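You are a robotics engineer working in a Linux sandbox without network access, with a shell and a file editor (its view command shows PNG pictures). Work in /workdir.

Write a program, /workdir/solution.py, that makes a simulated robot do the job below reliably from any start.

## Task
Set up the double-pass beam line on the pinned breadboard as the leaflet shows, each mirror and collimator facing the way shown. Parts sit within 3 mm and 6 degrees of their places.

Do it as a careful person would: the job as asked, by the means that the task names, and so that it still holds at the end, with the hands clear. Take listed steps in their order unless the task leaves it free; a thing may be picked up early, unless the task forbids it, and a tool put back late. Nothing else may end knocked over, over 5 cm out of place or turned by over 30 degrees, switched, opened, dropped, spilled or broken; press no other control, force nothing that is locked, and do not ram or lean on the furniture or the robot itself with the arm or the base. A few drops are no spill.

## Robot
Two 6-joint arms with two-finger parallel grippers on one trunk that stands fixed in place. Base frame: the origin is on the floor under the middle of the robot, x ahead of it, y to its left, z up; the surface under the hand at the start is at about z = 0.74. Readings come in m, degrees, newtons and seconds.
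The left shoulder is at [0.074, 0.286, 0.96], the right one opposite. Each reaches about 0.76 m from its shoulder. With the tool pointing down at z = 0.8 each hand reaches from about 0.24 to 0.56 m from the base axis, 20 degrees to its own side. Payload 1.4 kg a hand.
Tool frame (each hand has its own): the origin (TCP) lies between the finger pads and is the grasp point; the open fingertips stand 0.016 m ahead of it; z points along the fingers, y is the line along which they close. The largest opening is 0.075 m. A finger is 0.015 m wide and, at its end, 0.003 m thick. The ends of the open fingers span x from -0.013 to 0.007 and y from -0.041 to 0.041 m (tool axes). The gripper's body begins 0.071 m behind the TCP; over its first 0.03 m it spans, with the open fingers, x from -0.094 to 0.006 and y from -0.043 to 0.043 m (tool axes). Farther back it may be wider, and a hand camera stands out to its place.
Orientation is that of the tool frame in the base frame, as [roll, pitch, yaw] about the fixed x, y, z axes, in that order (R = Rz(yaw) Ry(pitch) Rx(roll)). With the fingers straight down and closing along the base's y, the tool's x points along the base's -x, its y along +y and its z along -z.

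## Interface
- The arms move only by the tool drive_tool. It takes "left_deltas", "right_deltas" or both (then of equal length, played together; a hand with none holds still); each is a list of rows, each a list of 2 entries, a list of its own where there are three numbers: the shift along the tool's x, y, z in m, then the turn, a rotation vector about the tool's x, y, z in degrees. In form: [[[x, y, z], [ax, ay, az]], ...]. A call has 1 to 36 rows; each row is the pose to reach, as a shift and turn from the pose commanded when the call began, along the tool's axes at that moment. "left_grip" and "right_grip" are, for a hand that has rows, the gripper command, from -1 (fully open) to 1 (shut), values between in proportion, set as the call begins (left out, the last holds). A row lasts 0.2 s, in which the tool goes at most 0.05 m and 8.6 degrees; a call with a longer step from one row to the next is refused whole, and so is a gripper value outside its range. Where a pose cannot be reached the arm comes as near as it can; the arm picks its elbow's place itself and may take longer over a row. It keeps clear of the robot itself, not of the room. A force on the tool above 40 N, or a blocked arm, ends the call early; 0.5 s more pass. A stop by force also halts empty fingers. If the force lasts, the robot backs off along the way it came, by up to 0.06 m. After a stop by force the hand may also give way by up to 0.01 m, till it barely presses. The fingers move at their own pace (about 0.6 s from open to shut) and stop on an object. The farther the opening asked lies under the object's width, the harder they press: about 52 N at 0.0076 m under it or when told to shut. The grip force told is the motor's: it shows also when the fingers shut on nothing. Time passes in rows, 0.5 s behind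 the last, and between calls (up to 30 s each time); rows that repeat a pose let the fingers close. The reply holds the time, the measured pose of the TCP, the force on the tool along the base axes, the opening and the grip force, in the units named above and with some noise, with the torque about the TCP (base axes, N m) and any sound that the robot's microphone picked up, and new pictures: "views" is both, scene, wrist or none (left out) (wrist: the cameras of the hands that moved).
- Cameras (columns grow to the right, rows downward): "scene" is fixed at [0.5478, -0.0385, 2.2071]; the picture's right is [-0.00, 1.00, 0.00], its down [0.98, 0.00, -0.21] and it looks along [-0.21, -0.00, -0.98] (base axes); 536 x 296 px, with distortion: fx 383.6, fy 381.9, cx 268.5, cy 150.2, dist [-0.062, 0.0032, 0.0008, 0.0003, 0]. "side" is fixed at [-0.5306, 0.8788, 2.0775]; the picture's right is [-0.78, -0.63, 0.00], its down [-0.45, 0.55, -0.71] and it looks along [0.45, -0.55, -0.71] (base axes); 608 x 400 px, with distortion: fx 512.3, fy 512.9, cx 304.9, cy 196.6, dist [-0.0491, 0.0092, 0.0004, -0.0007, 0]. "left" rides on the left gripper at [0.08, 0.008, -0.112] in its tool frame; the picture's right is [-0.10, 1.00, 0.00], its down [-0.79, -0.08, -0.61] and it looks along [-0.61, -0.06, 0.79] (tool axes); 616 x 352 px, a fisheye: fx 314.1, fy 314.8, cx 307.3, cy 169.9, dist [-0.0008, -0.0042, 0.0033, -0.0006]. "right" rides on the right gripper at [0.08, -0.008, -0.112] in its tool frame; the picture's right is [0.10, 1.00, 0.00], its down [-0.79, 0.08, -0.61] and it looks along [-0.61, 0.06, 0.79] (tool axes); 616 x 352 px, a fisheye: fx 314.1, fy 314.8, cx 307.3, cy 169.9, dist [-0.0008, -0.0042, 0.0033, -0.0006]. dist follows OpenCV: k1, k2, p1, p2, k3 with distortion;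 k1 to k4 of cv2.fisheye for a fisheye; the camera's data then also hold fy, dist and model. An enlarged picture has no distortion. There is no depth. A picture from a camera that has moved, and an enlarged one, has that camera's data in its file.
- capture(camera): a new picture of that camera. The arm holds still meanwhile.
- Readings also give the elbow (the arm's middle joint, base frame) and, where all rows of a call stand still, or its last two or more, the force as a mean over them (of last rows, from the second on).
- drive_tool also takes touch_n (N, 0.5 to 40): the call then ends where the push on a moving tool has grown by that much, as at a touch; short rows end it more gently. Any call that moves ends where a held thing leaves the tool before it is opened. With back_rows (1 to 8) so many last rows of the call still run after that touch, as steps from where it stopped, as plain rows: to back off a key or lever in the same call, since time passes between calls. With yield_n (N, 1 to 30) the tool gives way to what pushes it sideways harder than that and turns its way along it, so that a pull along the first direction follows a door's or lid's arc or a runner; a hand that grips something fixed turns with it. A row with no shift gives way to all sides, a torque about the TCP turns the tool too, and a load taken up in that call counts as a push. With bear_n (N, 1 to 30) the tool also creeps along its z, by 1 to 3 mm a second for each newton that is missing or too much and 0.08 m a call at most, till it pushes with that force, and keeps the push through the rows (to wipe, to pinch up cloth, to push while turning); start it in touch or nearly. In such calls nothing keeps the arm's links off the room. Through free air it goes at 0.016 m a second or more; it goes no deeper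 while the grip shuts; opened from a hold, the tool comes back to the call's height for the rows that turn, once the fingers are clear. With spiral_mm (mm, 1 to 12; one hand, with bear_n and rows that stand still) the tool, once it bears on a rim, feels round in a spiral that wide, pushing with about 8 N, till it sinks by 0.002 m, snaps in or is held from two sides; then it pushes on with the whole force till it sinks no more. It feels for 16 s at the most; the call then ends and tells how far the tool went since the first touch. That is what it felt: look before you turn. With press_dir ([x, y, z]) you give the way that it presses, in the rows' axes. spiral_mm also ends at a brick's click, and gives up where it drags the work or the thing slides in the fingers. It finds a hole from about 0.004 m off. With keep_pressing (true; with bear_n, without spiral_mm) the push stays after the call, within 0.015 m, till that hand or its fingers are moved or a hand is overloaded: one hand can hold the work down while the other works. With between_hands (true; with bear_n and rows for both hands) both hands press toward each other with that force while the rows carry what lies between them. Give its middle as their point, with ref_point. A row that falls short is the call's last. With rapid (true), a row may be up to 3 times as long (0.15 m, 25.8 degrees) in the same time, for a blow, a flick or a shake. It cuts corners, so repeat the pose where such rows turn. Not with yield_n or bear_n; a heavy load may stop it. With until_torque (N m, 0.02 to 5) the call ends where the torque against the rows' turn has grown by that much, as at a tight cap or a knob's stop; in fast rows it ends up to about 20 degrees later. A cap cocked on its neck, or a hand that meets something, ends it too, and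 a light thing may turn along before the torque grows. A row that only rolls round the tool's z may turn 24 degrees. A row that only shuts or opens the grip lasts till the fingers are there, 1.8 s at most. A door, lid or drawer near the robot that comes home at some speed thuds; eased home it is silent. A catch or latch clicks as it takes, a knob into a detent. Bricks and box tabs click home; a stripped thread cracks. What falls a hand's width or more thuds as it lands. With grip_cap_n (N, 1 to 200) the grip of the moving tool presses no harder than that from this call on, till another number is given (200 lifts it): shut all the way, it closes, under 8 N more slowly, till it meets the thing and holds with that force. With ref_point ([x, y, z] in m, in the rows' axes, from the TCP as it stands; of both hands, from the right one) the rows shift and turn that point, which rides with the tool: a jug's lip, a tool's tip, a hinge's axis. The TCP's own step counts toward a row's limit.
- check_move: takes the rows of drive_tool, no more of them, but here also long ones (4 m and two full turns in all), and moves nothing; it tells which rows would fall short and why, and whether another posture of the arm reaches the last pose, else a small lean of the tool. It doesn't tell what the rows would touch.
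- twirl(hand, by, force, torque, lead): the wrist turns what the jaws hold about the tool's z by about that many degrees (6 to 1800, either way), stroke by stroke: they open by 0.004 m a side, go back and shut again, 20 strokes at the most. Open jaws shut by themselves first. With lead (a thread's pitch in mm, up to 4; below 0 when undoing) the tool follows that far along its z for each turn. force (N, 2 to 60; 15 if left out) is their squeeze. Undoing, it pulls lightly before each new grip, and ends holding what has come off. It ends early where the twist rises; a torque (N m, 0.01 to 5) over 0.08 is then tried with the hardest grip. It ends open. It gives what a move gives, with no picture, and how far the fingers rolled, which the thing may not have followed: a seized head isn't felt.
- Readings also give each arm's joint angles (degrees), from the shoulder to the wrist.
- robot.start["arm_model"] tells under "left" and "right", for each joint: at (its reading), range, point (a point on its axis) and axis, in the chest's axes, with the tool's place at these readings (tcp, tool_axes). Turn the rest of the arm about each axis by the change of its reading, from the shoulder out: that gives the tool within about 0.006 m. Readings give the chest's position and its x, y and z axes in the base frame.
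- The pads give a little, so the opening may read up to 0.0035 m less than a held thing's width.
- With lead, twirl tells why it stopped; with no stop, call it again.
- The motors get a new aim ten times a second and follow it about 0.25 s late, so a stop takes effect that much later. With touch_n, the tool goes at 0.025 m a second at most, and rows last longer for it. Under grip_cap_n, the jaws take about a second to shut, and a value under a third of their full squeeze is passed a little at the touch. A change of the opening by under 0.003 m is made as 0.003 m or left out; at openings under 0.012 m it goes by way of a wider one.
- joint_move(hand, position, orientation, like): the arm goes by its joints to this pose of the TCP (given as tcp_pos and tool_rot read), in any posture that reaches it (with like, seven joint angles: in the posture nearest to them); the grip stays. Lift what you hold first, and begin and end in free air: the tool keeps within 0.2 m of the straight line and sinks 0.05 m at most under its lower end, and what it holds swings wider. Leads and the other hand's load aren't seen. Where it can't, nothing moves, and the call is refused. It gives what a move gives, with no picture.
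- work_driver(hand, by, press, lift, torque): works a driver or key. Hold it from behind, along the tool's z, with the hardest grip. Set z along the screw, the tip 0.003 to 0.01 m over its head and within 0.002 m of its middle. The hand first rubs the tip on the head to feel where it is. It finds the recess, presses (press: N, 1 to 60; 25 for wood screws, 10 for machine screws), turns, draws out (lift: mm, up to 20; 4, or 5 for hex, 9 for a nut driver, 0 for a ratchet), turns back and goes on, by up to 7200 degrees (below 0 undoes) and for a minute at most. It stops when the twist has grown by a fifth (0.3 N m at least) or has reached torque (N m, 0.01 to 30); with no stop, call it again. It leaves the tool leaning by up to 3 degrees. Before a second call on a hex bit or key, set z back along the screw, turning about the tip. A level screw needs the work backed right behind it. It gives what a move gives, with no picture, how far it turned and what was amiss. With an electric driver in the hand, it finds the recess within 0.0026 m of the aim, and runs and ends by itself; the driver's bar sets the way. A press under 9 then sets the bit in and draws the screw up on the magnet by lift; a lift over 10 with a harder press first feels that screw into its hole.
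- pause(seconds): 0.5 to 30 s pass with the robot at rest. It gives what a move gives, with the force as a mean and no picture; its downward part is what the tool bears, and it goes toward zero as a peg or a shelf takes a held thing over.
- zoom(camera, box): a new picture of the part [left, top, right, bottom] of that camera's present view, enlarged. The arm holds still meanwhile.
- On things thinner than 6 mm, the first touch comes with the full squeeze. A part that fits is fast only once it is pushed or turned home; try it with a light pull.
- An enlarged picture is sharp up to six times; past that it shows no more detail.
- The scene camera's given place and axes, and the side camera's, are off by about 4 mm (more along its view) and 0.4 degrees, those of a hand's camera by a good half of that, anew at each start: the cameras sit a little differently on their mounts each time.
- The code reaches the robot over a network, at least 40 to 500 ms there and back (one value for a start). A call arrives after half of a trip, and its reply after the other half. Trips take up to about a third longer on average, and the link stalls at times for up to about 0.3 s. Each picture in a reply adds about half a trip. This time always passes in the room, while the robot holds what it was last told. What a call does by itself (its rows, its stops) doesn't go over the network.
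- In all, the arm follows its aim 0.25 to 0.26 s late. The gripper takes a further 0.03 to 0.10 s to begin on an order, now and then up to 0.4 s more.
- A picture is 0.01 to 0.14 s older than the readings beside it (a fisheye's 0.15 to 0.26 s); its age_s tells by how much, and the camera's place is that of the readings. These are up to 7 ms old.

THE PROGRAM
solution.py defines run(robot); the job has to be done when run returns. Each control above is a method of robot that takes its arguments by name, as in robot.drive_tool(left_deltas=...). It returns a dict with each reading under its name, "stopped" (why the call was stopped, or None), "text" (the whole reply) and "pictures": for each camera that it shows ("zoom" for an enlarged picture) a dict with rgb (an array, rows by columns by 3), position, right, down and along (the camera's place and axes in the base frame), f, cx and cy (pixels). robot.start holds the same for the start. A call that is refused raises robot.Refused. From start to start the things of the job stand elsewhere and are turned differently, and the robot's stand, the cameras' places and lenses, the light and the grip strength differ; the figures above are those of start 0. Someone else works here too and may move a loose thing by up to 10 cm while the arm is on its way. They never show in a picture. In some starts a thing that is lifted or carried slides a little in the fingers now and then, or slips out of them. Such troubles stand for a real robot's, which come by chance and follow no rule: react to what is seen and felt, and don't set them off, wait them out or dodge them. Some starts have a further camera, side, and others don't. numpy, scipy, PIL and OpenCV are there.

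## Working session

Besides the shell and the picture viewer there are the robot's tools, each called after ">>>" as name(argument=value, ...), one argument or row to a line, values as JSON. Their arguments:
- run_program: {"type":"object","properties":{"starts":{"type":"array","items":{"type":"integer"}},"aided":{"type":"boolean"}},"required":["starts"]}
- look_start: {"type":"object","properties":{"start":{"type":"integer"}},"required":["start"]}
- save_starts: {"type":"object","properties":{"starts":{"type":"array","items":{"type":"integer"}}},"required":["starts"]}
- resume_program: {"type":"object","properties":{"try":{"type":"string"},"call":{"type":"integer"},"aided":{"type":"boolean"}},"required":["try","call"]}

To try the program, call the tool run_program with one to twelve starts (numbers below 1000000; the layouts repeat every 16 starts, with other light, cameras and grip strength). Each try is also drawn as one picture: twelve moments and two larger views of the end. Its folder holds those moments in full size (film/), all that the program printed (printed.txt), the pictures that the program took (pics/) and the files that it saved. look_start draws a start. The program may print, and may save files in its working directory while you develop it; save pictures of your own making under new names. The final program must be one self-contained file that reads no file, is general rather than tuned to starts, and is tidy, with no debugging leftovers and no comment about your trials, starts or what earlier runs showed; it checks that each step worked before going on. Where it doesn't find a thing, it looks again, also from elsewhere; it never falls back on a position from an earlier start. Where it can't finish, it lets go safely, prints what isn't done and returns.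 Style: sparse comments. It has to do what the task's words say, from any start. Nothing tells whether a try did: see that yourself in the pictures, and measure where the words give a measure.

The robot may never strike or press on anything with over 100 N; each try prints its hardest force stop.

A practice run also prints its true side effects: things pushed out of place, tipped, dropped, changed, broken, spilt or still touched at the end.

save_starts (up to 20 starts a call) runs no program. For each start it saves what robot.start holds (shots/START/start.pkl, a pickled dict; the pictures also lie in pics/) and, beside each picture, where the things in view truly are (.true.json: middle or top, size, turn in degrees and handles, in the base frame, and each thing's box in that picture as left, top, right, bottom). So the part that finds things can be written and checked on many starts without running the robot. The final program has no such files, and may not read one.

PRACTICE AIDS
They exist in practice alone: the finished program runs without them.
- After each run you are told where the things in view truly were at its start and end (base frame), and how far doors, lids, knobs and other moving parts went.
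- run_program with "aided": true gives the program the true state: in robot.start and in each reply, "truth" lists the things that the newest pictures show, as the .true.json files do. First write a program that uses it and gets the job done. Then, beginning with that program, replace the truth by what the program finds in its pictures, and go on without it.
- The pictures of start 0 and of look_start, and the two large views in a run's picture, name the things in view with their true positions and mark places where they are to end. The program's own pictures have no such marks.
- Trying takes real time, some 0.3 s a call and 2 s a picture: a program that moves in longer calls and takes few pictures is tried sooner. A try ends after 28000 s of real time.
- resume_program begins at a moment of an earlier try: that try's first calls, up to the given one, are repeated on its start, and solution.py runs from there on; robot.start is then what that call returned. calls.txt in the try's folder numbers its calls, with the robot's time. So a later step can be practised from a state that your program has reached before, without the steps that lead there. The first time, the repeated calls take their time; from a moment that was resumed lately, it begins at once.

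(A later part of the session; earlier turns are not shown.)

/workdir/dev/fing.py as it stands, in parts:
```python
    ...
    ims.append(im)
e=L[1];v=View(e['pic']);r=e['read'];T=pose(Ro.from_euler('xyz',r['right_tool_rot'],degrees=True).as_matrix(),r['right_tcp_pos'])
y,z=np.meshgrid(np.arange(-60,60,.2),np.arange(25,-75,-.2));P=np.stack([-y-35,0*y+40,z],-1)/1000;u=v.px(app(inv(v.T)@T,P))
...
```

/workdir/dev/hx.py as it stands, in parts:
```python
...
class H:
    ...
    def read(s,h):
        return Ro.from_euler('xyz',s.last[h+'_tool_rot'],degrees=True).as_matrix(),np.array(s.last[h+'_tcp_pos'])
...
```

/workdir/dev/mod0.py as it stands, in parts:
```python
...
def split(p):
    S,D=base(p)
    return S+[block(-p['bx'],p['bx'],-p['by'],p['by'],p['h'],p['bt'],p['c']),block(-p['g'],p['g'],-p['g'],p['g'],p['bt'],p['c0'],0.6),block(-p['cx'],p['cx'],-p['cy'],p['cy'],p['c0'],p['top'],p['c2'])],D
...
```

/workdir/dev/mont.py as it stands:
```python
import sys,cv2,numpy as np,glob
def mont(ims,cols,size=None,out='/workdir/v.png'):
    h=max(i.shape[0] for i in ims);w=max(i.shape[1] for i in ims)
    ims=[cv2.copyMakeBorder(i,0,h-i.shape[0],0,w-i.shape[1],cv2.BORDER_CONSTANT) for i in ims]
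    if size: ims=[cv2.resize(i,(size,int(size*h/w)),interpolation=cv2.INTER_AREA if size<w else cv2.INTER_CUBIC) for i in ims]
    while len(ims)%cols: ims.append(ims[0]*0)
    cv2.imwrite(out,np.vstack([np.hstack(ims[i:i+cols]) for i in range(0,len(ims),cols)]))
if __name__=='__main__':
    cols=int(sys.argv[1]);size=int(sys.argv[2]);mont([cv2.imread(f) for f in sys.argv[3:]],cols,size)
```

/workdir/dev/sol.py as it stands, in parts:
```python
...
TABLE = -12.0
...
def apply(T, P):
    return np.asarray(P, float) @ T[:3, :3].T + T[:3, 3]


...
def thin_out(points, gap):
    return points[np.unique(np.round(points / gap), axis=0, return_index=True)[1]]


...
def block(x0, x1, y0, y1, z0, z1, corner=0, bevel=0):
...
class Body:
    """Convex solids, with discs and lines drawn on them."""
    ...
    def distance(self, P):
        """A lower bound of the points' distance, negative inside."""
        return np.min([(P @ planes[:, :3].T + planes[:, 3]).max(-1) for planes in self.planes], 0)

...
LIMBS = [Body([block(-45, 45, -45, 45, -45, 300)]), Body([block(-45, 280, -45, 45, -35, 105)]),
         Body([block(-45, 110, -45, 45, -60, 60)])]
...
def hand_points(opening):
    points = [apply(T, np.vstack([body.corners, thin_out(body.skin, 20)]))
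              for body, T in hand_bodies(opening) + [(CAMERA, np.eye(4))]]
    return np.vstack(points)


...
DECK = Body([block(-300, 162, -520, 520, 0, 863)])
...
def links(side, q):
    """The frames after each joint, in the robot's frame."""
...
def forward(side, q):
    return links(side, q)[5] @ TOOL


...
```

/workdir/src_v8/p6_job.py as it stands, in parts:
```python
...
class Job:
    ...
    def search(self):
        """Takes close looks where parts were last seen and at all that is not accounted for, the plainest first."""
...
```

```bash
cd /workdir && sed -n 697,724p runs/029_start109/log.txt | cut -c1-200; cat dev/rec.py; sed -n '1115,1122p' runs/029_start109/calls.txt | cut -c1-300
```

```text
== CARRY ('blue fra>None r c9.7 tilt30/10 w48 room52/72', 'rest', 1, 1, [28.0, -295.0])
[1097 2183s]  sight blue frame 0.82 [-0.19  0.81  0.83 -0.08  0.72  0.06] z 5.3
[1099 2186s]  reach mm [ 0.46  0.29 -1.17] give 0.022
[1100 2187s]  sight blue frame 0.97 [-0.33  0.33 -2.46 -0.34 -0.11  1.19] z 4.7
[1101 2189s]  home_in True 1 nudges [-0.09 -0.16 -0.18]
[1102 2190s]  reach mm [3.41 0.1  2.59] give 0.029
[1103 2192s]  home_in True 1 nudges [-0.04  0.02  0.22]
[1104 2193s]  grip 0 -> 46.5
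[1107 2200s]  load 0.81 [0.1, -0.0, 0.0, -0.0, 0.1, 0.1]  
[1109 2205s]  reach mm [ 2.12 -0.65  4.42] give 0.017
[1110 2206s]  grip 60 -> 59.8
[1111 2216s] 
== CARRY ('blue fra>None r c3.2 tilt35/55 w26 room51/21', 'rest', 1, 0, [-185.0, -205.0])
[1114 2224s]  sight blue frame 0.99 [ 1.01 -2.58  0.11  0.08  0.04  0.03] z -8.0
[1116 2227s]  reach mm [ 0.61 -1.09 -1.99] give 0.008
[1117 2228s]  sight blue frame 0.99 [-0.21  0.12  0.35 -0.02 -0.   -0.01] z -8.2
[1118 2229s]  home_in True 1 nudges [-0.23  0.37  0.15]
[1119 2231s] !! reach: the right arm was stopped: stopped in row 9 (right hand): the arm was blocked (forearm on something outside); the commanded pose is now the measured one
[1119 2231s] !! perform: the right arm was stopped: stopped in row 9 (right hand): the arm was blocked (forearm on something outside); the commanded pose is now the measured one
[1121 2242s] 
== CARRY ('blue fra>None r c4.4 tilt35/55 w26 room52/21', 'rest', 1, 0, [-183.0, -206.0])
[1124 2249s]  sight blue frame 0.99 [ 0.13 -0.1  -0.44  0.05 -0.    0.01] z -8.1
[1126 2252s]  reach mm [ 0.19 -0.4  -0.86] give 0.003
[1127 2252s]  sight blue frame 0.99 [-0.11 -0.35  0.45 -0.09 -0.   -0.  ] z -8.2
[1127 2252s]  home_in True 0 nudges [-0.05 -0.   -0.31]
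[1128 2254s] !! reach: the right arm was stopped: stopped in row 10 (right hand): the arm was blocked; the commanded pose is now the measured one
[1128 2254s] !! perform: the right arm was stopped: stopped in row 10 (right hand): the arm was blocked; the commanded pose is now the measured one
[1130 2265s] 
import pickle,time,sys,traceback,numpy as np
np.set_printoptions(precision=2,suppress=True,linewidth=200)
class Rec:
    def __init__(s,r): s.r=r;s.start=r.start;s.Refused=r.Refused;s.f=open('calls.pkl','wb');pickle.dump(r.start,s.f);s.n=0;s.truth=r.start.get('truth');s.t=0
    def __getattr__(s,name):
        def call(**kw):
            t=time.time()
            try: out=getattr(s.r,name)(**kw)
            except s.Refused as e:
                pickle.dump((name,kw,('refused',str(e))),s.f);raise
            s.t+=time.time()-t
            s.n+=1;pickle.dump((name,kw,out),s.f);s.f.flush()
            if out.get('truth'): s.truth=out['truth']
            return out
        return call
class Refused(Exception): pass
class Replay:
    Refused=Refused
    def __init__(s,run): s.f=open(f'/workdir/runs/{run}/calls.pkl','rb');s.start=pickle.load(s.f);s.n=0;s.truth=s.start.get('truth')
    def __getattr__(s,name):
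        def call(**kw):
            n,k,out=pickle.load(s.f);s.n+=1;s.kw=k
            assert n==name,(s.n,n,name)
            if isinstance(out,tuple): raise Refused(out[1])
            if out.get('truth'): s.truth=out['truth']
            return out
        return call
1115 2289.0 s drive_tool
1116 2291.7 s drive_tool
1117 2291.9 s zoom
1118 2294.8 s drive_tool
1119 2297.2 s drive_tool
1120 2300.4 s drive_tool
1121 2301.4 s joint_move
1122 2312.6 s drive_tool
```

```bash
cd /workdir/dev && cat > t70.py <<'E'
from rec import *
from sol import *
f=open('/workdir/runs/029_start109/calls.pkl','rb');pickle.load(f);n=0
while True:
    try: name,kw,out=pickle.load(f)
    except EOFError: break
    n+=1
    if isinstance(out,dict) and out.get('stopped') and n>1000:
        q=np.delete(out['right_joint angles'],2);L=links(-1,q);T=forward(-1,q)
        print(n,out['stopped'][:70],q,'tcp',T[:3,3],'z',T[:3,2],'x',T[:3,0],'\n   wrist',L[3][:3,3],L[4][:3,3],'elbow',L[2][:3,3],'F',out['right_contact_force'], 'deck gap hand %.0f'%DECK.distance(apply(T,hand_points(40))).min(),[round(DECK.distance(apply(M,b.skin)).min()) for b,M in zip(LIMBS,L[1:4])])
E
python3 t70.py
```

```text
1119 stopped in row 9 (right hand): the arm was blocked (forearm on somethi [-35.3  32.  135.4  19.1  55.6  75.6] tcp [ 330.36 -333.22  773.18] z [ 0.25  0.52 -0.82] x [0.31 0.76 0.57] 
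   wrist [ 281.91 -457.12  957.87] [ 275.07 -452.28  884.35] elbow [ 190.5  -392.4  1183.88] F [-2.9, 1.4, 4.3] deck gap hand 60 [35, 40, 35]
1128 stopped in row 10 (right hand): the arm was blocked; the commanded pos [-35.7  31.9 135.4  19.   55.5  75.2] tcp [ 330.5  -335.21  773.72] z [ 0.26  0.51 -0.82] x [0.31 0.76 0.57] 
   wrist [ 280.81 -458.67  958.31] [ 274.21 -453.93  884.76] elbow [ 189.53 -393.08 1184.13] F [1.4, 0.8, -1.5] deck gap hand 59 [35, 40, 34]
1138 stopped in row 8 (right hand): the arm was blocked; the commanded pose [-35.9  31.1 135.1  22.8  54.7  75. ] tcp [ 325.31 -330.6   781.34] z [ 0.24  0.54 -0.81] x [0.33 0.74 0.59] 
   wrist [ 281.2  -460.12  962.44] [ 271.82 -453.33  889.35] elbow [ 186.66 -391.69 1186.05] F [0.8, -0.1, -0.7] deck gap hand 57 [35, 43, 31]
1147 stopped in row 8 (right hand): the arm was blocked (forearm on somethi [-35.5  31.2 135.1  22.8  55.3  75.1] tcp [ 324.48 -329.43  779.62] z [ 0.22  0.54 -0.81] x [0.33 0.74 0.58] 
   wrist [ 282.32 -458.58  962.  ] [ 272.79 -451.78  888.93] elbow [ 187.62 -391.03 1185.82] F [-0.2, 0.8, -1.0] deck gap hand 58 [35, 42, 32]
1166 stopped in row 10 (right hand): the arm was blocked (forearm on someth [-35.8  31.6 135.4  20.4  55.1  75. ] tcp [ 327.98 -332.99  776.57] z [ 0.25  0.53 -0.81] x [0.31 0.75 0.58] 
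   wrist [ 280.53 -459.05  959.63] [ 272.8  -453.48  886.25] elbow [ 188.42 -392.62 1184.86] F [-0.3, 0.2, -0.9] deck gap hand 58 [35, 41, 32]
1185 stopped in row 8 (right hand): the arm was blocked; the commanded pose [-35.6  31.3 135.6  21.4  55.3  75.2] tcp [ 324.98 -330.26  777.62] z [ 0.23  0.53 -0.81] x [0.32 0.75 0.58] 
   wrist [ 280.45 -457.83  960.55] [ 271.76 -451.61  887.33] elbow [ 187.78 -391.48 1185.58] F [-1.1, 1.0, -1.0] deck gap hand 57 [35, 42, 31]
```

View /workdir/runs/029_start109/film/10_2389s.png

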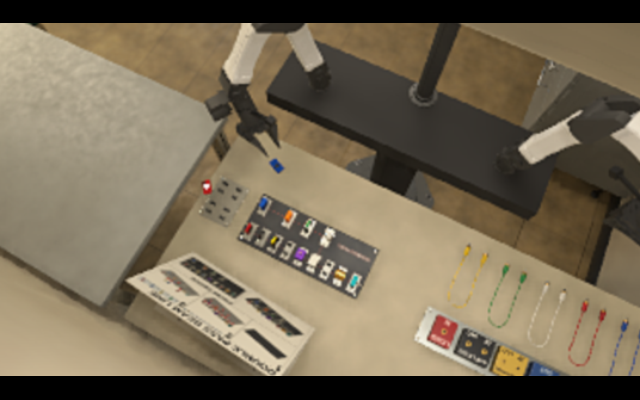

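```bash
cd /workdir/dev && cat > t71.py <<'E'
from rec import *
from sol import *
f=open('/workdir/runs/029_start109/calls.pkl','rb');st=pickle.load(f);n=0
for t in st['truth']: print(t)
E
python3 t71.py | cut -c1-260; grep -n "cabinet\|wall" *.py | grep -v "^sol\|^solution" | head
```

```text
{'name': 'input collimator', 'centre': [0.613, 0.007, 0.763], 'size': [0.032, 0.054, 0.046], 'yaw': -38.0, 'tilt': 0, 'foot_top_z': [0.74, 0.786]}
{'name': 'isolator', 'centre': [0.641, -0.249, 0.762], 'size': [0.028, 0.054, 0.044], 'yaw': 158.0, 'tilt': 0, 'foot_top_z': [0.74, 0.784]}
{'name': 'splitter block', 'centre': [0.297, 0.023, 0.762], 'size': [0.024, 0.054, 0.045], 'yaw': 169.0, 'tilt': 0, 'foot_top_z': [0.74, 0.785]}
{'name': 'modulator', 'centre': [0.34, -0.125, 0.766], 'size': [0.024, 0.054, 0.052], 'yaw': 64.0, 'tilt': 0, 'foot_top_z': [0.74, 0.792]}
{'name': 'iris mount', 'centre': [0.633, -0.105, 0.767], 'size': [0.024, 0.054, 0.054], 'yaw': 50.0, 'tilt': 0, 'foot_top_z': [0.74, 0.794]}
{'name': 'end mirror', 'centre': [0.457, 0.188, 0.763], 'size': [0.028, 0.054, 0.046], 'yaw': -69.0, 'tilt': 0, 'foot_top_z': [0.74, 0.786]}
{'name': 'folding mirror', 'centre': [0.336, -0.423, 0.763], 'size': [0.033, 0.054, 0.046], 'yaw': 92.0, 'tilt': 0, 'foot_top_z': [0.74, 0.786]}
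{'name': 'shutter block', 'centre': [0.349, -0.19, 0.763], 'size': [0.024, 0.054, 0.046], 'yaw': -131.0, 'tilt': 0, 'foot_top_z': [0.74, 0.786]}
{'name': 'output collimator', 'centre': [0.332, -0.267, 0.763], 'size': [0.032, 0.054, 0.046], 'yaw': 60.0, 'tilt': 0, 'foot_top_z': [0.74, 0.786]}
{'name': 'slotted holder', 'centre': [0.302, 0.133, 0.757], 'size': [0.024, 0.054, 0.034], 'yaw': 6.0, 'tilt': 0, 'foot_top_z': [0.74, 0.774]}
{'name': 'slotted holder', 'centre': [0.364, 0.235, 0.757], 'size': [0.024, 0.054, 0.034], 'yaw': 42.0, 'tilt': 0, 'foot_top_z': [0.74, 0.774]}
{'name': 'slotted holder', 'centre': [0.617, 0.129, 0.757], 'size': [0.024, 0.054, 0.034], 'yaw': -141.0, 'tilt': 0, 'foot_top_z': [0.74, 0.774]}
{'name': 'slotted holder', 'centre': [0.373, -0.021, 0.757], 'size': [0.024, 0.054, 0.034], 'yaw': -78.0, 'tilt': 0, 'foot_top_z': [0.74, 0.774]}
{'name': 'half-wave plate', 'centre': [0.539, -0.424, 0.77], 'size': [0.006, 0.026, 0.048], 'yaw': -90.0, 'tilt': 0, 'foot_top_z': [0.746, 0.794]}
{'name': 'framed lens', 'centre': [0.539, -0.376, 0.77], 'size': [0.006, 0.026, 0.048], 'yaw': -90.0, 'tilt': 0, 'foot_top_z': [0.746, 0.794]}
{'name': 'quarter-wave plate', 'centre': [0.467, -0.376, 0.77], 'size': [0.006, 0.026, 0.048], 'yaw': -90.0, 'tilt': 0, 'foot_top_z': [0.746, 0.794]}
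```

```bash
cd /workdir && cat dev/pic.py; ls runs/029_start109/pics | tail -5; ls runs/029_start109/pics | wc -l; ls runs/029_start109/pics | head
```

```text
"""pic.py run:call ... : the raw pictures of these calls"""
from rec import *
import cv2
from mont import mont
def pictures(run,ns):
    f=open(f'/workdir/runs/{run}/calls.pkl','rb');pickle.load(f);n=0;out={}
    while n<max(ns):
        name,k,o=pickle.load(f)
        if isinstance(o,tuple): continue
        n+=1
        if n in ns: out[n]=o
    return out
if __name__=='__main__':
    ims=[]
    for a in sys.argv[1:]:
        run,n=a.split(':');o=pictures(run,[int(n)])[int(n)];im=np.ascontiguousarray((255*(o['pictures']['zoom']['rgb'][::-1,::-1,::-1]/255.)**.8).astype(np.uint8));cv2.putText(im,a[4:],(5,24),0,.8,(0,255,255),2);ims.append(im)
    mont(ims,3,460)
997_zoom.png
998_zoom.json
998_zoom.png
999_zoom.json
999_zoom.png
1156
000_left.json
000_left.png
000_right.json
000_right.png
000_scene.json
000_scene.png
000_side.json
000_side.png
003_zoom.json
003_zoom.png
```

```bash
cd /workdir/dev && cat > t72.py <<'E'
from rec import *
from sol import *
import glob
CAB=Body([block(-260, 460, -1500, -380, TABLE, 97)])
W=thin_out(LIMBS[2].skin,15);H=hand_points(30)
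for run in sys.argv[1:]:
    f=open(f'/workdir/runs/{run}/calls.pkl','rb');st=pickle.load(f);n=0
    txt=open(f'/workdir/runs/{run}/log.txt').read()
    last=None;rows=[]
    while True:
        try: name,kw,out=pickle.load(f)
        except EOFError: break
        n+=1
        if isinstance(out,dict):
            if out.get('truth'):
                for t in out['truth']:
                    if t['name']=='modulator': last=t
            if 'right_joint angles' in out and name=='drive_tool': rows.append((n,np.delete(out['right_joint angles'],2),bool(out.get('stopped'))))
    o=np.array(last['centre'])*1000-(43,0,0);o[2]=752
    res=[]
    for n,q,s in rows:
        L=links(-1,q);res.append((CAB.distance(apply(L[3],W)-o).min().round(),CAB.distance(apply(forward(-1,q),H)-o).min().round(),n,s))
    res.sort();print(run,o,[(int(a),int(b),n,'S' if s else '') for a,b,n,s in res[:14]])
E
python3 t72.py 029_start109 029_start101 029_start105 029_start106 029_start108 029_start110 029_start96 029_start99
```

```text
029_start109 [ 508. -110.  752.] [(-6, 3, 1176, ''), (-6, 5, 1195, ''), (-6, 6, 1157, ''), (-5, 4, 1128, 'S'), (-5, 6, 1119, 'S'), (-4, 5, 1166, 'S'), (-3, 8, 1185, 'S'), (-2, 6, 1138, 'S'), (-2, 8, 1147, 'S'), (34, 17, 1116, ''), (35, 18, 1118, ''), (36, 16, 1126, ''), (36, 16, 1135, ''), (36, 16, 1137, '')]
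029_start101 [558. -60. 752.] [(23, 8, 1887, ''), (23, 8, 1888, ''), (23, 9, 1889, ''), (38, 12, 797, ''), (38, 12, 798, ''), (39, 12, 1886, ''), (40, 14, 1884, ''), (59, 43, 772, ''), (59, 43, 773, ''), (61, 7, 1520, ''), (61, 7, 1521, ''), (64, 25, 1883, ''), (67, 24, 937, ''), (68, 18, 941, '')]
029_start105 [558. -60. 752.] [(30, 14, 846, ''), (30, 14, 847, ''), (30, 14, 848, ''), (30, 14, 850, ''), (30, 15, 845, ''), (30, 15, 849, ''), (37, 15, 923, ''), (37, 16, 922, ''), (43, 22, 149, ''), (43, 22, 150, ''), (43, 23, 151, ''), (43, 23, 152, ''), (43, 37, 622, ''), (43, 37, 623, '')]
029_start106 [408.  40. 752.] [(22, 14, 717, ''), (22, 14, 718, ''), (39, 14, 713, ''), (41, 15, 655, ''), (43, 15, 715, ''), (43, 15, 716, ''), (44, 15, 656, ''), (44, 15, 657, ''), (51, 25, 423, ''), (51, 26, 425, ''), (52, 25, 427, ''), (52, 25, 428, ''), (54, 26, 424, ''), (54, 26, 426, '')]
029_start108 [458. -60. 752.] [(37, 12, 895, ''), (38, 12, 896, ''), (38, 13, 894, ''), (63, 16, 888, ''), (65, 18, 892, ''), (69, 12, 778, ''), (69, 12, 779, ''), (70, 55, 990, ''), (70, 56, 989, ''), (70, 56, 991, ''), (74, 15, 1136, ''), (74, 15, 1137, ''), (74, 16, 1135, ''), (74, 37, 136, '')]
029_start110 [ 458. -110.  752.] [(49, 7, 852, ''), (49, 7, 853, ''), (49, 7, 854, ''), (58, 15, 1109, ''), (58, 16, 1107, ''), (58, 16, 1108, ''), (59, 15, 1110, ''), (59, 15, 1111, ''), (71, 15, 789, ''), (71, 15, 790, ''), (73, 17, 1050, ''), (74, 17, 1051, ''), (74, 17, 1052, ''), (79, 48, 1196, '')]
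029_start96 [458. -60. 752.] [(59, 13, 719, ''), (59, 13, 720, ''), (60, 10, 671, ''), (60, 10, 672, ''), (60, 10, 673, ''), (62, 14, 798, ''), (63, 13, 799, ''), (63, 14, 800, ''), (66, 22, 595, ''), (68, 24, 596, ''), (68, 24, 597, ''), (68, 58, 864, ''), (68, 58, 865, ''), (70, 0, 341, '')]
029_start99 [ 458. -110.  752.] [(46, 7, 914, ''), (46, 8, 915, ''), (46, 8, 916, ''), (57, 65, 931, ''), (57, 65, 932, ''), (57, 65, 933, ''), (58, 1, 478, ''), (59, 2, 479, ''), (59, 2, 481, ''), (60, 2, 480, ''), (60, 9, 983, ''), (60, 10, 984, ''), (63, 66, 928, ''), (64, 66, 930, '')]
```

```bash
cd /workdir && sed -n '500,570p;680,740p' runs/029_start101/log.txt | cut -c1-170
```

```text
[795 1615s]  sight red frame 0.85 [ 1.31  1.82 -1.39 -0.11  0.02 -0.02] z -8.3
[796 1616s]  home_in True 1 nudges [ 0.37  0.02 -0.15]
[797 1618s]  reach mm [-0.09 -0.48  0.41] give 0.038
[797 1618s]  home_in True 0 nudges [ 0.07 -0.06 -0.17]
[798 1619s]  grip 0 -> 5.0
[800 1622s]  grip 16 -> 16.1
[801 1622s]  grip 0 -> 0.0
[801 1622s]  DROPPED red frame from 40 at [  31. -316.]
[801 1622s] !! perform: dropped
[810 1632s] survey missing [] [('green ', -41, -313, -90, 0.68), ('blue f', 31, -265, -90, 0.67), ('yellow', -41, -265, -90, 0.72), ('red fr', -9, -314, -83, 0.72)]
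[810 1632s] 
== CARRY ('red fram>13 r c1.3 tilt40/40 w6 room85/25', 'rest', 0, 0, [-8.0, -314.0])
[813 1637s]  sight red frame 0.41 [-0.81  0.62 -0.14  0.3  -0.11  0.44] z -6.1
[813 1637s] !! perform: the red frame is not where it was seen
[866 1680s]  identify [  -8. -314.] ['red frame'] None
[868 1687s]  identify [  31. -316.] ['red frame'] ('red frame', array([  -8., -316.,   -6.]), 0, 0.75)
[870 1692s]  sight red frame 0.41 [ 0.76  1.78  0.32 -0.02  0.36  0.47] z -6.1
[872 1696s]  sight red frame 0.37 [ 1.01 -2.9  -0.25  0.13 -0.26  5.46] z -6.1
[872 1696s]  VERIFY red frame True
[872 1696s] survey missing [] [('green ', -41, -313, -90, 0.68), ('blue f', 31, -265, -90, 0.67), ('yellow', -41, -265, -90, 0.72), ('red fr', -8, -314, -85, 0.75)]
[872 1697s] 
== CARRY ('red fram>13 r c3.9 tilt40/40 w6 room84/25', 'rest', 0, 0, [-8.0, -314.0])
[875 1700s]  sight red frame 0.64 [-1.91  0.12 -0.24  0.21  4.1   1.74] z -6.7
[876 1705s] 
== CARRY ('red fram>None r c3.2 tilt7/5 w6 room29/19', 'rest', 0, 0, [-8.0, -314.0])
[879 1710s]  sight red frame 0.38 [-1.37  2.24 -0.2   0.61  1.12 -1.47] z -6.8
[879 1710s] !! perform: the red frame is not where it was seen
[928 1750s]  identify [  -8. -314.] ['red frame'] ('red frame', array([   9., -319.,   -5.]), 0, 0.48)
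[930 1755s]  sight red frame 0.24 [ 1.67  0.38 -0.79 -0.1   0.18  4.6 ] z -6.0
[932 1759s]  sight red frame 0.37 [-0.27 -1.72 -0.09 -0.12 -0.09 -0.76] z -6.1
[932 1760s]  VERIFY red frame True
[932 1760s] survey missing [] [('green ', -41, -313, -90, 0.68), ('blue f', 31, -265, -90, 0.67), ('yellow', -41, -265, -90, 0.72), ('red fr', -8, -315, -88, 0.54)]
[932 1760s] 
== CARRY ('red fram>13 r c1.4 tilt40/40 w6 room83/25', 'rest', 0, 0, [-8.0, -315.0])
[935 1763s]  sight red frame 0.61 [-0.56 -1.4  -0.   -0.11 -0.02 -1.87] z -5.8
[937 1766s]  reach mm [ 0.59 -0.04 -0.17] give 0.036
[938 1767s]  sight red frame 0.64 [ 1.67 -2.58 -0.3   0.02 -0.42  5.31] z -6.1
[941 1772s]  reach mm [-0.06 -0.73  0.16] give 0.036
[942 1773s]  sight red frame 0.42 [ 0.85  0.65  1.99 -0.71 -0.5  -1.24] z -4.2
[942 1773s] !! perform: the red frame is not where it was seen
[992 1811s]  identify [ -12. -316.] ['red frame'] ('red frame', array([  -9., -321.,   -6.]), 0, 0.46)
[994 1816s]  sight red frame 0.26 [ 0.25 -0.13 -0.28  0.01  1.61 -6.28] z -6.7
[996 1823s]  sight red frame 0.37 [ 1.07 -2.71  0.05 -0.04 -0.26  5.27] z -6.1
[996 1823s]  VERIFY red frame True
[996 1823s] survey missing [] [('green ', -41, -313, -90, 0.68), ('blue f', 31, -265, -90, 0.67), ('yellow', -41, -265, -90, 0.72), ('red fr', -8, -314, -85, 0.58)]
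[996 1823s] 
== CARRY ('red fram>13 r c3.9 tilt40/40 w6 room84/25', 'rest', 0, 0, [-8.0, -314.0])
[999 1827s]  sight red frame 0.55 [ 0.88  1.36  0.49 -0.13 -0.18 -6.96] z -6.0
[1001 1830s]  reach mm [ 1.34 -0.5   1.38] give 0.036
[1002 1831s]  sight red frame 0.30 [ 0.54  0.82  0.02  0.04  0.24 -4.74] z -5.9
[1002 1831s] !! perform: the red frame is not where it was seen
[1051 1870s]  identify [ -12. -316.] ['red frame'] None
[1053 1878s]  identify [  -8. -314.] ['red frame'] None
[1055 1885s]  identify [  31. -316.] ['red frame'] None
[1057 1893s]  identify [ -12. -316.] ['red frame'] ('red frame', array([ -10., -314.,   42.]), 2, 0.92)
[1059 1897s]  sight red frame 0.91 [-0.68 -0.14  0.05  0.4   0.09 -0.08] z 41.8
[1059 1897s]  VERIFY red frame True
[1059 1897s] survey missing [] [('green ', -41, -313, -90, 0.68), ('blue f', 31, -265, -90, 0.67), ('yellow', -41, -265, -90, 0.72), ('red fr', -11, -314, 96, 0.92)]
[1059 1900s] 
== CARRY ('green fr>16 r c0.4 tilt10/10 w6 room73/38', 'rest', 0, 0, [-41.0, -313.0])
[1062 1905s]  sight green frame 0.80 [ 1.36 -0.81 -0.18  0.31 -0.09  0.16] z -6.2
[1064 1908s]  reach mm [ 0.16 -0.1   1.31] give 0.044
[1065 1909s]  sight green frame 0.85 [ 0.14  0.18 -0.03  0.04  0.02  0.07] z -6.3
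[1065 1909s]  home_in True 0 nudges [ 0.17 -0.19 -0.02]
[1066 1910s]  reach mm [ 0.92 -0.62  2.45] give 0.044
[1067 1912s]  home_in True 1 nudges [-0.02  0.24 -0.19]
[1068 1913s]  grip 0 -> 5.0
[1070 1917s]  grip 16 -> 16.0
[1071 1917s]  grip 0 -> 0.0
[1071 1917s]  DROPPED green frame from 48 at [ -42. -315.]
[1071 1917s] !! perform: dropped
[1343 2301s]  reach mm [-3.31 -0.33 -5.88] give 0.002
[1344 2302s]  load 0.79 [-0.2, 0.1, 0.2, -0.1, 0.0, 0.1]  
[1344 2302s]  board ('0.14 n553', [-0.16, 0.08, 0.15, 0.06, 0.0, 0.02], [0.24, 0.49, 0.17, 0.08, 0.14, 0.09])
[1344 2302s]  off goal [ 0.55 -1.62 26.19 -0.47 -0.11 -0.05] corr [0. 0. 0.]
[1350 2315s]  home_in True 6 nudges [-0.04 -0.04 -0.08]
[1351 2316s]  load 0.77 [-0.2, 0.2, 0.2, -0.1, 0.0, 0.2]  
[1351 2316s]  board ('0.15 n674', [0.29, -0.39, 0.01, 0.03, 0.01, -0.07], [0.15, 0.47, 0.1, 0.05, 0.16, 0.06])
[1351 2316s]  off goal [ 0.65  1.61 31.47  0.53  0.34 -0.02] corr [ 0. -0. -0.]
[1353 2327s]  shake [ -3.94   3.31 -19.19]
[1354 2333s]  shake [ 3.21  6.85 -8.45]
[1356 2335s]  load 0.77 [-0.2, 0.2, 0.2, -0.1, 0.0, 0.2]  UNSEEN
[1356 2336s]  board ('0.14 n388', [-0.32, 0.95, -0.17, -0.03, 0.02, 0.08], [0.19, 0.25, 0.27, 0.12, 0.15, 0.07])
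[1356 2336s]  off goal [-6.27  4.61 -1.72  1.18  2.63  1.01] corr [-0.  0. -0.]
[1356 2336s]  PRESS False
[1359 2343s]  reach mm [ 7.86  0.15 13.47] give -0.028
[1360 2343s]  load 0.73 [-0.1, 0.2, 0.1, -0.1, 0.0, 0.1]  
[1360 2344s]  board ('0.17 n902', [-0.55, 0.68, 0.17, 0.11, 0.03, 0.11], [0.14, 0.3, 0.1, 0.04, 0.1, 0.04])
[1360 2344s]  off goal [ 1.55  9.78 45.48  3.11  0.2  -0.14] corr [ 0. -0. -0.]
[1361 2346s]  home_in True 1 nudges [-0.1   0.09 -0.1 ]
[1362 2347s]  load 0.76 [-0.1, 0.2, 0.1, -0.1, 0.0, 0.1]  
[1362 2347s]  board ('0.17 n669', [-0.13, 0.17, -0.08, -0.06, 0.0, 0.03], [0.14, 0.39, 0.13, 0.09, 0.18, 0.07])
[1362 2347s]  off goal [ 1.92  1.93 30.87  0.9   0.15 -0.16] corr [ 0. -0.  0.]
[1364 2357s]  shake [ -3.65  -1.62 -19.47]
[1365 2363s]  shake [ 1.83  5.65 -3.68]
[1367 2365s]  load 0.76 [-0.1, 0.2, 0.1, -0.1, 0.0, 0.1]  UNSEEN
[1367 2366s]  board ('0.19 n424', [-0.23, 0.07, -0.53, -0.1, -0.11, 0.1], [0.17, 0.13, 0.17, 0.07, 0.08, 0.06])
[1367 2366s]  off goal [-4.39  1.8  -1.01  0.09  2.18  0.63] corr [ 0. -0. -0.]
[1367 2366s]  PRESS True
[1368 2367s] !! grip: the right arm was stopped: out of reach
[1368 2367s] !! perform: the right arm was stopped: out of reach
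[1373 2377s]  reach mm [-8.47 -4.3  -2.35] give -0.016
[1374 2377s]  grip 38 -> 37.9
[1427 2418s]  identify [ 104. -132.] ['yellow frame'] None
[1429 2426s]  identify [-184. -203.] ['yellow frame'] None
[1431 2432s]  identify [ -42. -267.] ['yellow frame'] None
[1433 2439s]  identify [ 104. -132.] ['yellow frame'] None
[1435 2447s]  identify [-184. -203.] ['yellow frame'] None
[1437 2454s]  identify [ -42. -267.] ['yellow frame'] None
[1439 2463s]  identify [ 104. -132.] ['yellow frame'] None
[1441 2469s]  identify [-184. -203.] ['yellow frame'] None
[1443 2476s]  identify [ -42. -267.] ['yellow frame'] None
[1445 2483s]  identify [  44. -313.] ['yellow frame'] None
[1447 2490s]  identify [  95. -239.] ['yellow frame'] None
[1450 2502s]  identify [-39. 154.] ['yellow frame'] None
[1453 2515s]  identify [ -69. -239.] ['yellow frame'] None
[1455 2524s]  identify [127.  20.] ['yellow frame'] None
[1459 2539s]  identify [ 11. 383.] ['yellow frame'] None
[1462 2552s]  identify [118. -66.] ['yellow frame'] None
[1464 2561s]  identify [ 104. -132.] ['yellow frame'] None
[1466 2568s]  identify [-184. -203.] ['yellow frame'] None
[1468 2574s]  identify [ -42. -267.] ['yellow frame'] None
[1470 2582s]  identify [  44. -313.] ['yellow frame'] ('yellow frame', array([   6., -308.,   37.]), 3, 0.61)
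[1472 2586s]  sight yellow frame 0.25 [ 1.81 34.01 11.7  49.17 -5.99 10.39] z 6.9
[1474 2589s]  sight yellow frame 0.06 [ -0.31   5.83  52.87 139.17 -12.57  20.63] z -6.0
[1474 2590s] !! verify: the yellow frame is not where it was seen
[1477 2598s]  identify [  95. -239.] ['yellow frame'] None
[1479 2605s]  identify [118. -66.] ['yellow frame'] None
[1481 2613s]  identify [ -66. -239.] ['yellow frame'] None
[1485 2626s]  identify [136.  83.] ['yellow frame'] None
[1487 2633s]  identify [ 11. 383.] ['yellow frame'] None
[1491 2646s]  identify [124. -13.] ['yellow frame'] None
```

```bash
cd /workdir/dev && cat > t73.py <<'E'
from rec import *
from sol import *
f=open('/workdir/runs/029_start101/calls.pkl','rb');pickle.load(f);n=0
while n<1373:
    name,kw,out=pickle.load(f)
    n+=1
    if n>1362 and name!='zoom':
        print(n,name,kw.get('right_grip'),out['right_joint angles'],out['right_width'],out['right_tcp_pos'],out['text'][:330].replace('\n',' | '))
E
python3 t73.py
```

```text
1363 drive_tool None [2.2, 73.4, 0.0, 34.5, 64.7, 33.1, -87.6] 0.025 [0.6038, -0.1639, 0.8164] clock: 2421.4 | left_tcp_pos: [0.1606, 0.5711, 1.0025] | left_tool_rot: [-179.5, 0.9, -110.1] | left_contact_force: [0.1, 0.3, 0.1] | left_wrist_torque: [-0.01, 0.02, -0.01] | left_width: 0.0262 | left_grasp_force: 0.0 | left_joint angles: [-70.0, 12.8, 0.0, 85.0, 81.3, 89.5, -0.1] | left_elbow: [0.087, 0.3741, 1.217] | right_tcp_pos: [0.6038, -0
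1364 drive_tool None [2.2, 76.5, 0.0, 32.9, 66.0, 33.7, -88.2] 0.025 [0.598, -0.1654, 0.7946] clock: 2427.3 | left_tcp_pos: [0.1606, 0.5711, 1.0025] | left_tool_rot: [-179.5, 0.9, -110.1] | left_contact_force: [-0.8, 0.1, -0.6] | left_wrist_torque: [0.0, 0.03, 0.01] | left_width: 0.0262 | left_grasp_force: 0.1 | left_joint angles: [-70.0, 12.8, 0.0, 85.0, 81.3, 89.5, -0.1] | left_elbow: [0.087, 0.3741, 1.217] | right_tcp_pos: [0.598, -0.1
1365 drive_tool None [2.3, 78.5, 0.0, 31.6, 64.2, 31.6, -88.8] 0.025 [0.6029, -0.1596, 0.7863] clock: 2433.1 | left_tcp_pos: [0.1606, 0.571, 1.0025] | left_tool_rot: [-179.5, 0.9, -110.1] | left_contact_force: [0.4, 0.8, -0.1] | left_wrist_torque: [0.02, 0.0, 0.01] | left_width: 0.0262 | left_grasp_force: 0.1 | left_joint angles: [-70.0, 12.8, 0.0, 85.0, 81.3, 89.5, -0.1] | left_elbow: [0.087, 0.3741, 1.217] | right_tcp_pos: [0.6029, -0.15
1366 drive_tool None [2.3, 77.9, 0.0, 32.5, 63.8, 31.3, -88.8] 0.025 [0.6027, -0.159, 0.7892] clock: 2434.1 | left_tcp_pos: [0.1606, 0.571, 1.0025] | left_tool_rot: [-179.5, 0.9, -110.1] | left_contact_force: [0.4, 0.3, 0.0] | left_wrist_torque: [-0.01, -0.01, 0.0] | left_width: 0.0262 | left_grasp_force: 0.0 | left_joint angles: [-70.0, 12.8, 0.0, 85.0, 81.3, 89.5, -0.1] | left_elbow: [0.087, 0.3741, 1.217] | right_tcp_pos: [0.6027, -0.1
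1368 drive_tool -0.008000000000000007 [2.4, 77.5, 0.0, 32.9, 63.4, 31.2, -88.8] 0.0379 [0.6032, -0.1582, 0.7916] clock: 2436.4 | left_tcp_pos: [0.1606, 0.571, 1.0025] | left_tool_rot: [-179.5, 0.9, -110.1] | left_contact_force: [0.0, 0.1, 0.5] | left_mean force: [-0.15, 0.13, -0.01] | left_wrist_torque: [0.01, 0.0, -0.01] | left_width: 0.0262 | left_grasp_force: 0.0 | left_joint angles: [-70.0, 12.8, 0.0, 85.0, 81.3, 89.5, -0.1] | left_elbow: [0.087, 0.3741
1369 drive_tool None [2.3, 66.1, 0.0, 46.4, 61.4, 31.3, -89.4] 0.0379 [0.5859, -0.1599, 0.8319] clock: 2439.6 | left_tcp_pos: [0.1606, 0.571, 1.0025] | left_tool_rot: [-179.5, 0.9, -110.1] | left_contact_force: [-0.4, -0.2, 0.4] | left_wrist_torque: [-0.02, 0.03, -0.02] | left_width: 0.0262 | left_grasp_force: 0.0 | left_joint angles: [-70.0, 12.8, 0.0, 85.0, 81.3, 89.5, -0.1] | left_elbow: [0.087, 0.3741, 1.217] | right_tcp_pos: [0.5859, -
1370 joint_move None [2.3, 66.0, 0.0, 46.8, 61.3, 31.3, -89.4] 0.0379 [0.585, -0.1594, 0.8309] clock: 2440.4 | left_tcp_pos: [0.1606, 0.571, 1.0025] | left_tool_rot: [-179.5, 0.9, -110.1] | left_contact_force: [0.2, -0.5, 0.5] | left_wrist_torque: [-0.05, 0.0, 0.02] | left_width: 0.0262 | left_grasp_force: 0.0 | left_joint angles: [-70.0, 12.8, 0.0, 85.0, 81.3, 89.5, -0.1] | left_elbow: [0.087, 0.3741, 1.217] | right_tcp_pos: [0.585, -0.15
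1371 drive_tool None [30.7, 31.1, 0.0, 110.0, 51.3, 118.9, -57.4] 0.0379 [0.3677, -0.2488, 0.841] clock: 2446.4 | left_tcp_pos: [0.1606, 0.571, 1.0025] | left_tool_rot: [-179.5, 0.9, -110.1] | left_contact_force: [-0.4, 0.2, 0.2] | left_wrist_torque: [0.02, 0.0, -0.02] | left_width: 0.0262 | left_grasp_force: 0.0 | left_joint angles: [-70.0, 12.8, 0.0, 85.0, 81.3, 89.5, -0.1] | left_elbow: [0.087, 0.3741, 1.217] | right_tcp_pos: [0.3677, -0.2
1372 drive_tool None [30.7, 28.4, 0.0, 110.4, 51.8, 119.1, -57.5] 0.0379 [0.3685, -0.2484, 0.8537] clock: 2448.8 | left_tcp_pos: [0.1606, 0.571, 1.0025] | left_tool_rot: [-179.5, 0.9, -110.1] | left_contact_force: [0.1, 0.7, 0.1] | left_wrist_torque: [0.03, 0.03, -0.01] | left_width: 0.0262 | left_grasp_force: 0.1 | left_joint angles: [-70.0, 12.8, 0.0, 85.0, 81.3, 89.5, -0.1] | left_elbow: [0.087, 0.3741, 1.217] | right_tcp_pos: [0.3685, -0.2
1373 drive_tool None [30.8, 45.7, 0.0, 110.7, 40.6, 119.2, -57.6] 0.0379 [0.3593, -0.2536, 0.7586] clock: 2452.8 | left_tcp_pos: [0.1606, 0.571, 1.0025] | left_tool_rot: [-179.5, 0.9, -110.1] | left_contact_force: [0.6, 0.3, -0.8] | left_wrist_torque: [-0.02, 0.04, 0.01] | left_width: 0.0262 | left_grasp_force: 0.0 | left_joint angles: [-70.0, 12.8, 0.0, 85.0, 81.3, 89.5, -0.1] | left_elbow: [0.087, 0.3741, 1.217] | right_tcp_pos: [0.3593, -0.
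```

```bash
cd /workdir/dev && cat > t74.py <<'E'
import glob,re,collections
C=collections.Counter();rows=[]
for p in sorted(glob.glob('/workdir/runs/02[0-9]_*/log.txt')):
    carry=None;last=None;corr=None
    for l in open(p):
        if '== CARRY' in l: carry=l[9:70]
        m=re.search(r"board \('([\d.]+) n",l)
        if m: last=float(m.group(1))
        elif ' board None' in l: last=0
        if 'off goal' in l: 
            c=re.search(r'corr \[(.*)\]',l);corr=max(abs(float(x)) for x in c.group(1).split());pend=(last,corr)
            if float(re.search(r'off goal \[(.*?)\]',l).group(1).split()[2])>8: pre=pend
        if 'PRESS' in l:
            ok='True' in l;blind=pre[1]<0.005
            C[blind,ok,' fr' in carry[:12] or ' f>' in carry[:12]]+=1
            if blind: rows.append((p[14:28],carry,pre,ok))
print(C)
for r in rows: print(r)
E
python3 t74.py
```

```text
Counter({(False, True, False): 634, (False, True, True): 194, (False, False, True): 162, (False, False, False): 109, (True, True, False): 40, (True, False, False): 24, (True, False, True): 8, (True, True, True): 2})
('020_start35/lo', 'input co>0 l c0.6 tilt20/20 w14 room31/77\n', (0.91, 0.0), True)
('020_start35/lo', 'splitter>3 r c0.9 tilt5/5 w24 room45/25\n', (0, 0.0), False)
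('020_start35/lo', 'splitter>3 r c0.9 tilt5/5 w24 room45/25\n', (0, 0.0), False)
('020_start35/lo', 'end mirr>8 r c0.6 tilt10/10 w28 room49/36\n', (0, 0.0), True)
('020_start35/lo', 'output c>12 r c0.5 tilt10/10 w30 room38/35\n', (0, 0.0), True)
('020_start37/lo', 'holder>5 r c3.9 tilt55/55 w34 room19/17\n', (0, 0.0), False)
('020_start37/lo', 'holder>5 r c3.9 tilt55/55 w34 room19/17\n', (0, 0.0), False)
('020_start37/lo', 'holder>5 r c3.9 tilt55/55 w34 room19/17\n', (0, 0.0), False)
('020_start37/lo', 'holder>5 r c3.9 tilt55/55 w34 room19/17\n', (0, 0.0), False)
('020_start37/lo', 'holder>5 r c3.9 tilt55/55 w34 room19/17\n', (0, 0.0), False)
('020_start37/lo', 'holder>5 r c3.9 tilt55/55 w34 room19/17\n', (0, 0.0), False)
('020_start37/lo', 'holder>5 r c3.9 tilt55/55 w34 room19/17\n', (0, 0.0), False)
('020_start37/lo', 'holder>5 r c3.9 tilt55/55 w34 room19/17\n', (0, 0.0), False)
('020_start37/lo', 'holder>5 r c3.9 tilt55/55 w34 room19/17\n', (0, 0.0), False)
('020_start37/lo', 'splitter>3 r c1.6 tilt35/35 w24 room56/27\n', (0, 0.0), False)
('020_start37/lo', 'splitter>3 r c1.6 tilt35/35 w24 room56/27\n', (0, 0.0), True)
('020_start37/lo', 'input co>0 l c0.7 tilt25/25 w14 room35/32\n', (0, 0.0), True)
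('020_start37/lo', 'end mirr>8 r c2.0 tilt20/20 w10 room54/31\n', (0, 0.0), True)
('020_start37/lo', 'folding >9 r c1.5 tilt30/30 w28 room58/17\n', (0, 0.0), True)
('020_start37/lo', 'holder>10 r c0.4 tilt5/5 w14 room63/28\n', (0, 0.0), True)
('020_start40/lo', 'splitter>3 l c1.3 tilt25/25 w24 room41/22\n', (0, 0.0), True)
('020_start40/lo', 'input co>0 l c0.5 tilt15/15 w14 room46/31\n', (0, 0.0), True)
('020_start40/lo', 'end mirr>8 r c2.4 tilt25/25 w10 room31/23\n', (0, 0.0), True)
('020_start40/lo', 'output c>12 r c0.5 tilt10/10 w14 room85/63\n', (0, 0.0), True)
('020_start40/lo', 'folding >9 r c2.2 tilt30/30 w10 room28/37\n', (0, 0.0), True)
('020_start40/lo', 'red fram>None r c1.7 tilt25/25 w6 room81/37\n', (0, 0.0), False)
('020_start40/lo', 'red fram>None r c1.7 tilt25/25 w6 room81/37\n', (0, 0.0), False)
('020_start40/lo', 'red fram>None r c1.7 tilt25/25 w6 room81/37\n', (0, 0.0), False)
('020_start40/lo', 'red fram>None r c1.7 tilt25/25 w6 room81/37\n', (0, 0.0), False)
('020_start44/lo', 'input co>0 l c0.6 tilt20/20 w30 room33/67\n', (0, 0.0), True)
('020_start44/lo', 'splitter>3 l c1.1 tilt20/20 w24 room76/36\n', (0, 0.0), True)
('020_start44/lo', 'shutter>11 l c0.8 tilt30/30 w13 room26/26\n', (0, 0.0), False)
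('020_start44/lo', 'shutter>11 l c0.8 tilt30/30 w13 room26/26\n', (0, 0.0), False)
('020_start44/lo', 'shutter>11 l c0.8 tilt30/30 w13 room26/26\n', (0, 0.0), True)
('020_start44/lo', 'folding >9 r c0.8 tilt5/5 w28 room40/50\n', (0, 0.0), True)
('024_start50/lo', 'input co>0 l c0.7 tilt25/25 w14 room46/28\n', (0, 0.0), True)
('024_start50/lo', 'modulato>4 r c1.1 tilt35/35 w24 room25/25\n', (0, 0.0), True)
('024_start50/lo', 'end mirr>8 r c2.3 tilt25/25 w10 room53/38\n', (0, 0.0), True)
('024_start50/lo', 'folding >9 l c1.1 tilt30/30 w28 room22/75\n', (0, 0.0), True)
('024_start50/lo', 'input co>0 l c0.7 tilt25/25 w14 room31/28\n', (0, 0.0), True)
('024_start50/lo', 'input co>0 l c0.7 tilt25/25 w14 room30/28\n', (0, 0.0), True)
('024_start50/lo', 'input co>0 l c0.7 tilt25/25 w14 room31/28\n', (0, 0.0), True)
('024_start53/lo', 'splitter>3 r c1.6 tilt35/35 w24 room31/28\n', (0, 0.0), True)
('024_start53/lo', 'end mirr>8 r c2.0 tilt20/20 w10 room87/31\n', (0, 0.0), True)
('024_start53/lo', 'holder>10 l c1.1 tilt35/35 w14 room26/34\n', (0, 0.0), True)
('024_start53/lo', 'folding >9 r c1.4 tilt30/30 w28 room57/19\n', (0, 0.0), False)
('024_start53/lo', 'folding >9 r c1.4 tilt30/30 w28 room57/19\n', (0, 0.0), True)
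('024_start54/lo', 'isolator>1 l c3.9 tilt40/40 w28 room67/21\n', (0, 0.0), True)
('024_start54/lo', 'end mirr>8 r c4.5 tilt30/30 w10 room33/7\n', (0, 0.0), True)
('024_start54/lo', 'output c>12 r c0.9 tilt1/0 w30 room40/19\n', (0, 0.0), False)
('024_start54/lo', 'output c>12 r c0.9 tilt1/0 w30 room40/19\n', (0, 0.0), True)
('024_start56/lo', 'splitter>3 l c1.3 tilt25/25 w24 room40/22\n', (0, 0.0), True)
('024_start56/lo', 'input co>0 l c0.5 tilt15/15 w14 room46/31\n', (0, 0.0), True)
('024_start56/lo', 'end mirr>8 r c2.4 tilt25/25 w10 room30/22\n', (0, 0.0), True)
('024_start56/lo', 'output c>12 r c0.5 tilt10/10 w14 room85/62\n', (0, 0.0), True)
('024_start57/lo', 'holder>5 r c0.9 tilt30/30 w14 room52/23\n', (0, 0.0), True)
('024_start57/lo', 'end mirr>8 r c2.3 tilt25/25 w10 room39/38\n', (0, 0.0), True)
('024_start57/lo', 'output c>12 r c0.5 tilt10/10 w14 room68/66\n', (0, 0.0), True)
('025_start69/lo', 'holder>5 r c3.9 tilt55/55 w34 room18/17\n', (0.19, 0.0), False)
('025_start69/lo', 'holder>5 r c3.9 tilt55/55 w34 room18/17\n', (0.29, 0.0), False)
('025_start69/lo', 'holder>5 r c3.9 tilt55/55 w34 room18/17\n', (0.28, 0.0), False)
('025_start69/lo', 'holder>5 r c3.9 tilt55/55 w34 room18/17\n', (0.22, 0.0), False)
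('025_start69/lo', 'holder>5 r c3.9 tilt55/55 w34 room18/17\n', (0.18, 0.0), False)
('025_start69/lo', 'holder>5 r c3.9 tilt55/55 w34 room18/17\n', (0.27, 0.0), False)
('025_start69/lo', 'holder>5 r c3.9 tilt55/55 w34 room18/17\n', (0.29, 0.0), False)
('025_start69/lo', 'holder>5 r c3.9 tilt55/55 w34 room18/17\n', (0.3, 0.0), False)
('026_start81/lo', 'output c>12 r c0.7 tilt5/5 w14 room45/34\n', (0.42, 0.0), True)
('026_start86/lo', 'yellow f>15 r c0.9 tilt35/35 w6 room104/27\n', (0.17, 0.0), False)
('026_start86/lo', 'yellow f>15 r c0.9 tilt35/35 w6 room104/27\n', (0.28, 0.0), False)
('027_start104/l', "('yellow f>None r c4.1 tilt30/60 w26 room61/14', 'rest', 1, 0", (0.28, 0.0), True)
('027_start98/lo', "('holder>5 l c2.1 tilt50/50 w14 room23/24', 'rest', 0, 0, [-2", (0.45, 0.0), True)
('029_start101/l', "('yellow f>None r c3.8 tilt35/55 w26 room59/11', 'rest', 1, 0", (0.15, 0.0), False)
('029_start101/l', "('yellow f>None r c3.8 tilt35/55 w26 room59/11', 'rest', 1, 0", (0.15, 0.0), False)
('029_start101/l', "('yellow f>None r c3.8 tilt35/55 w26 room59/11', 'rest', 1, 0", (0.17, 0.0), True)
```

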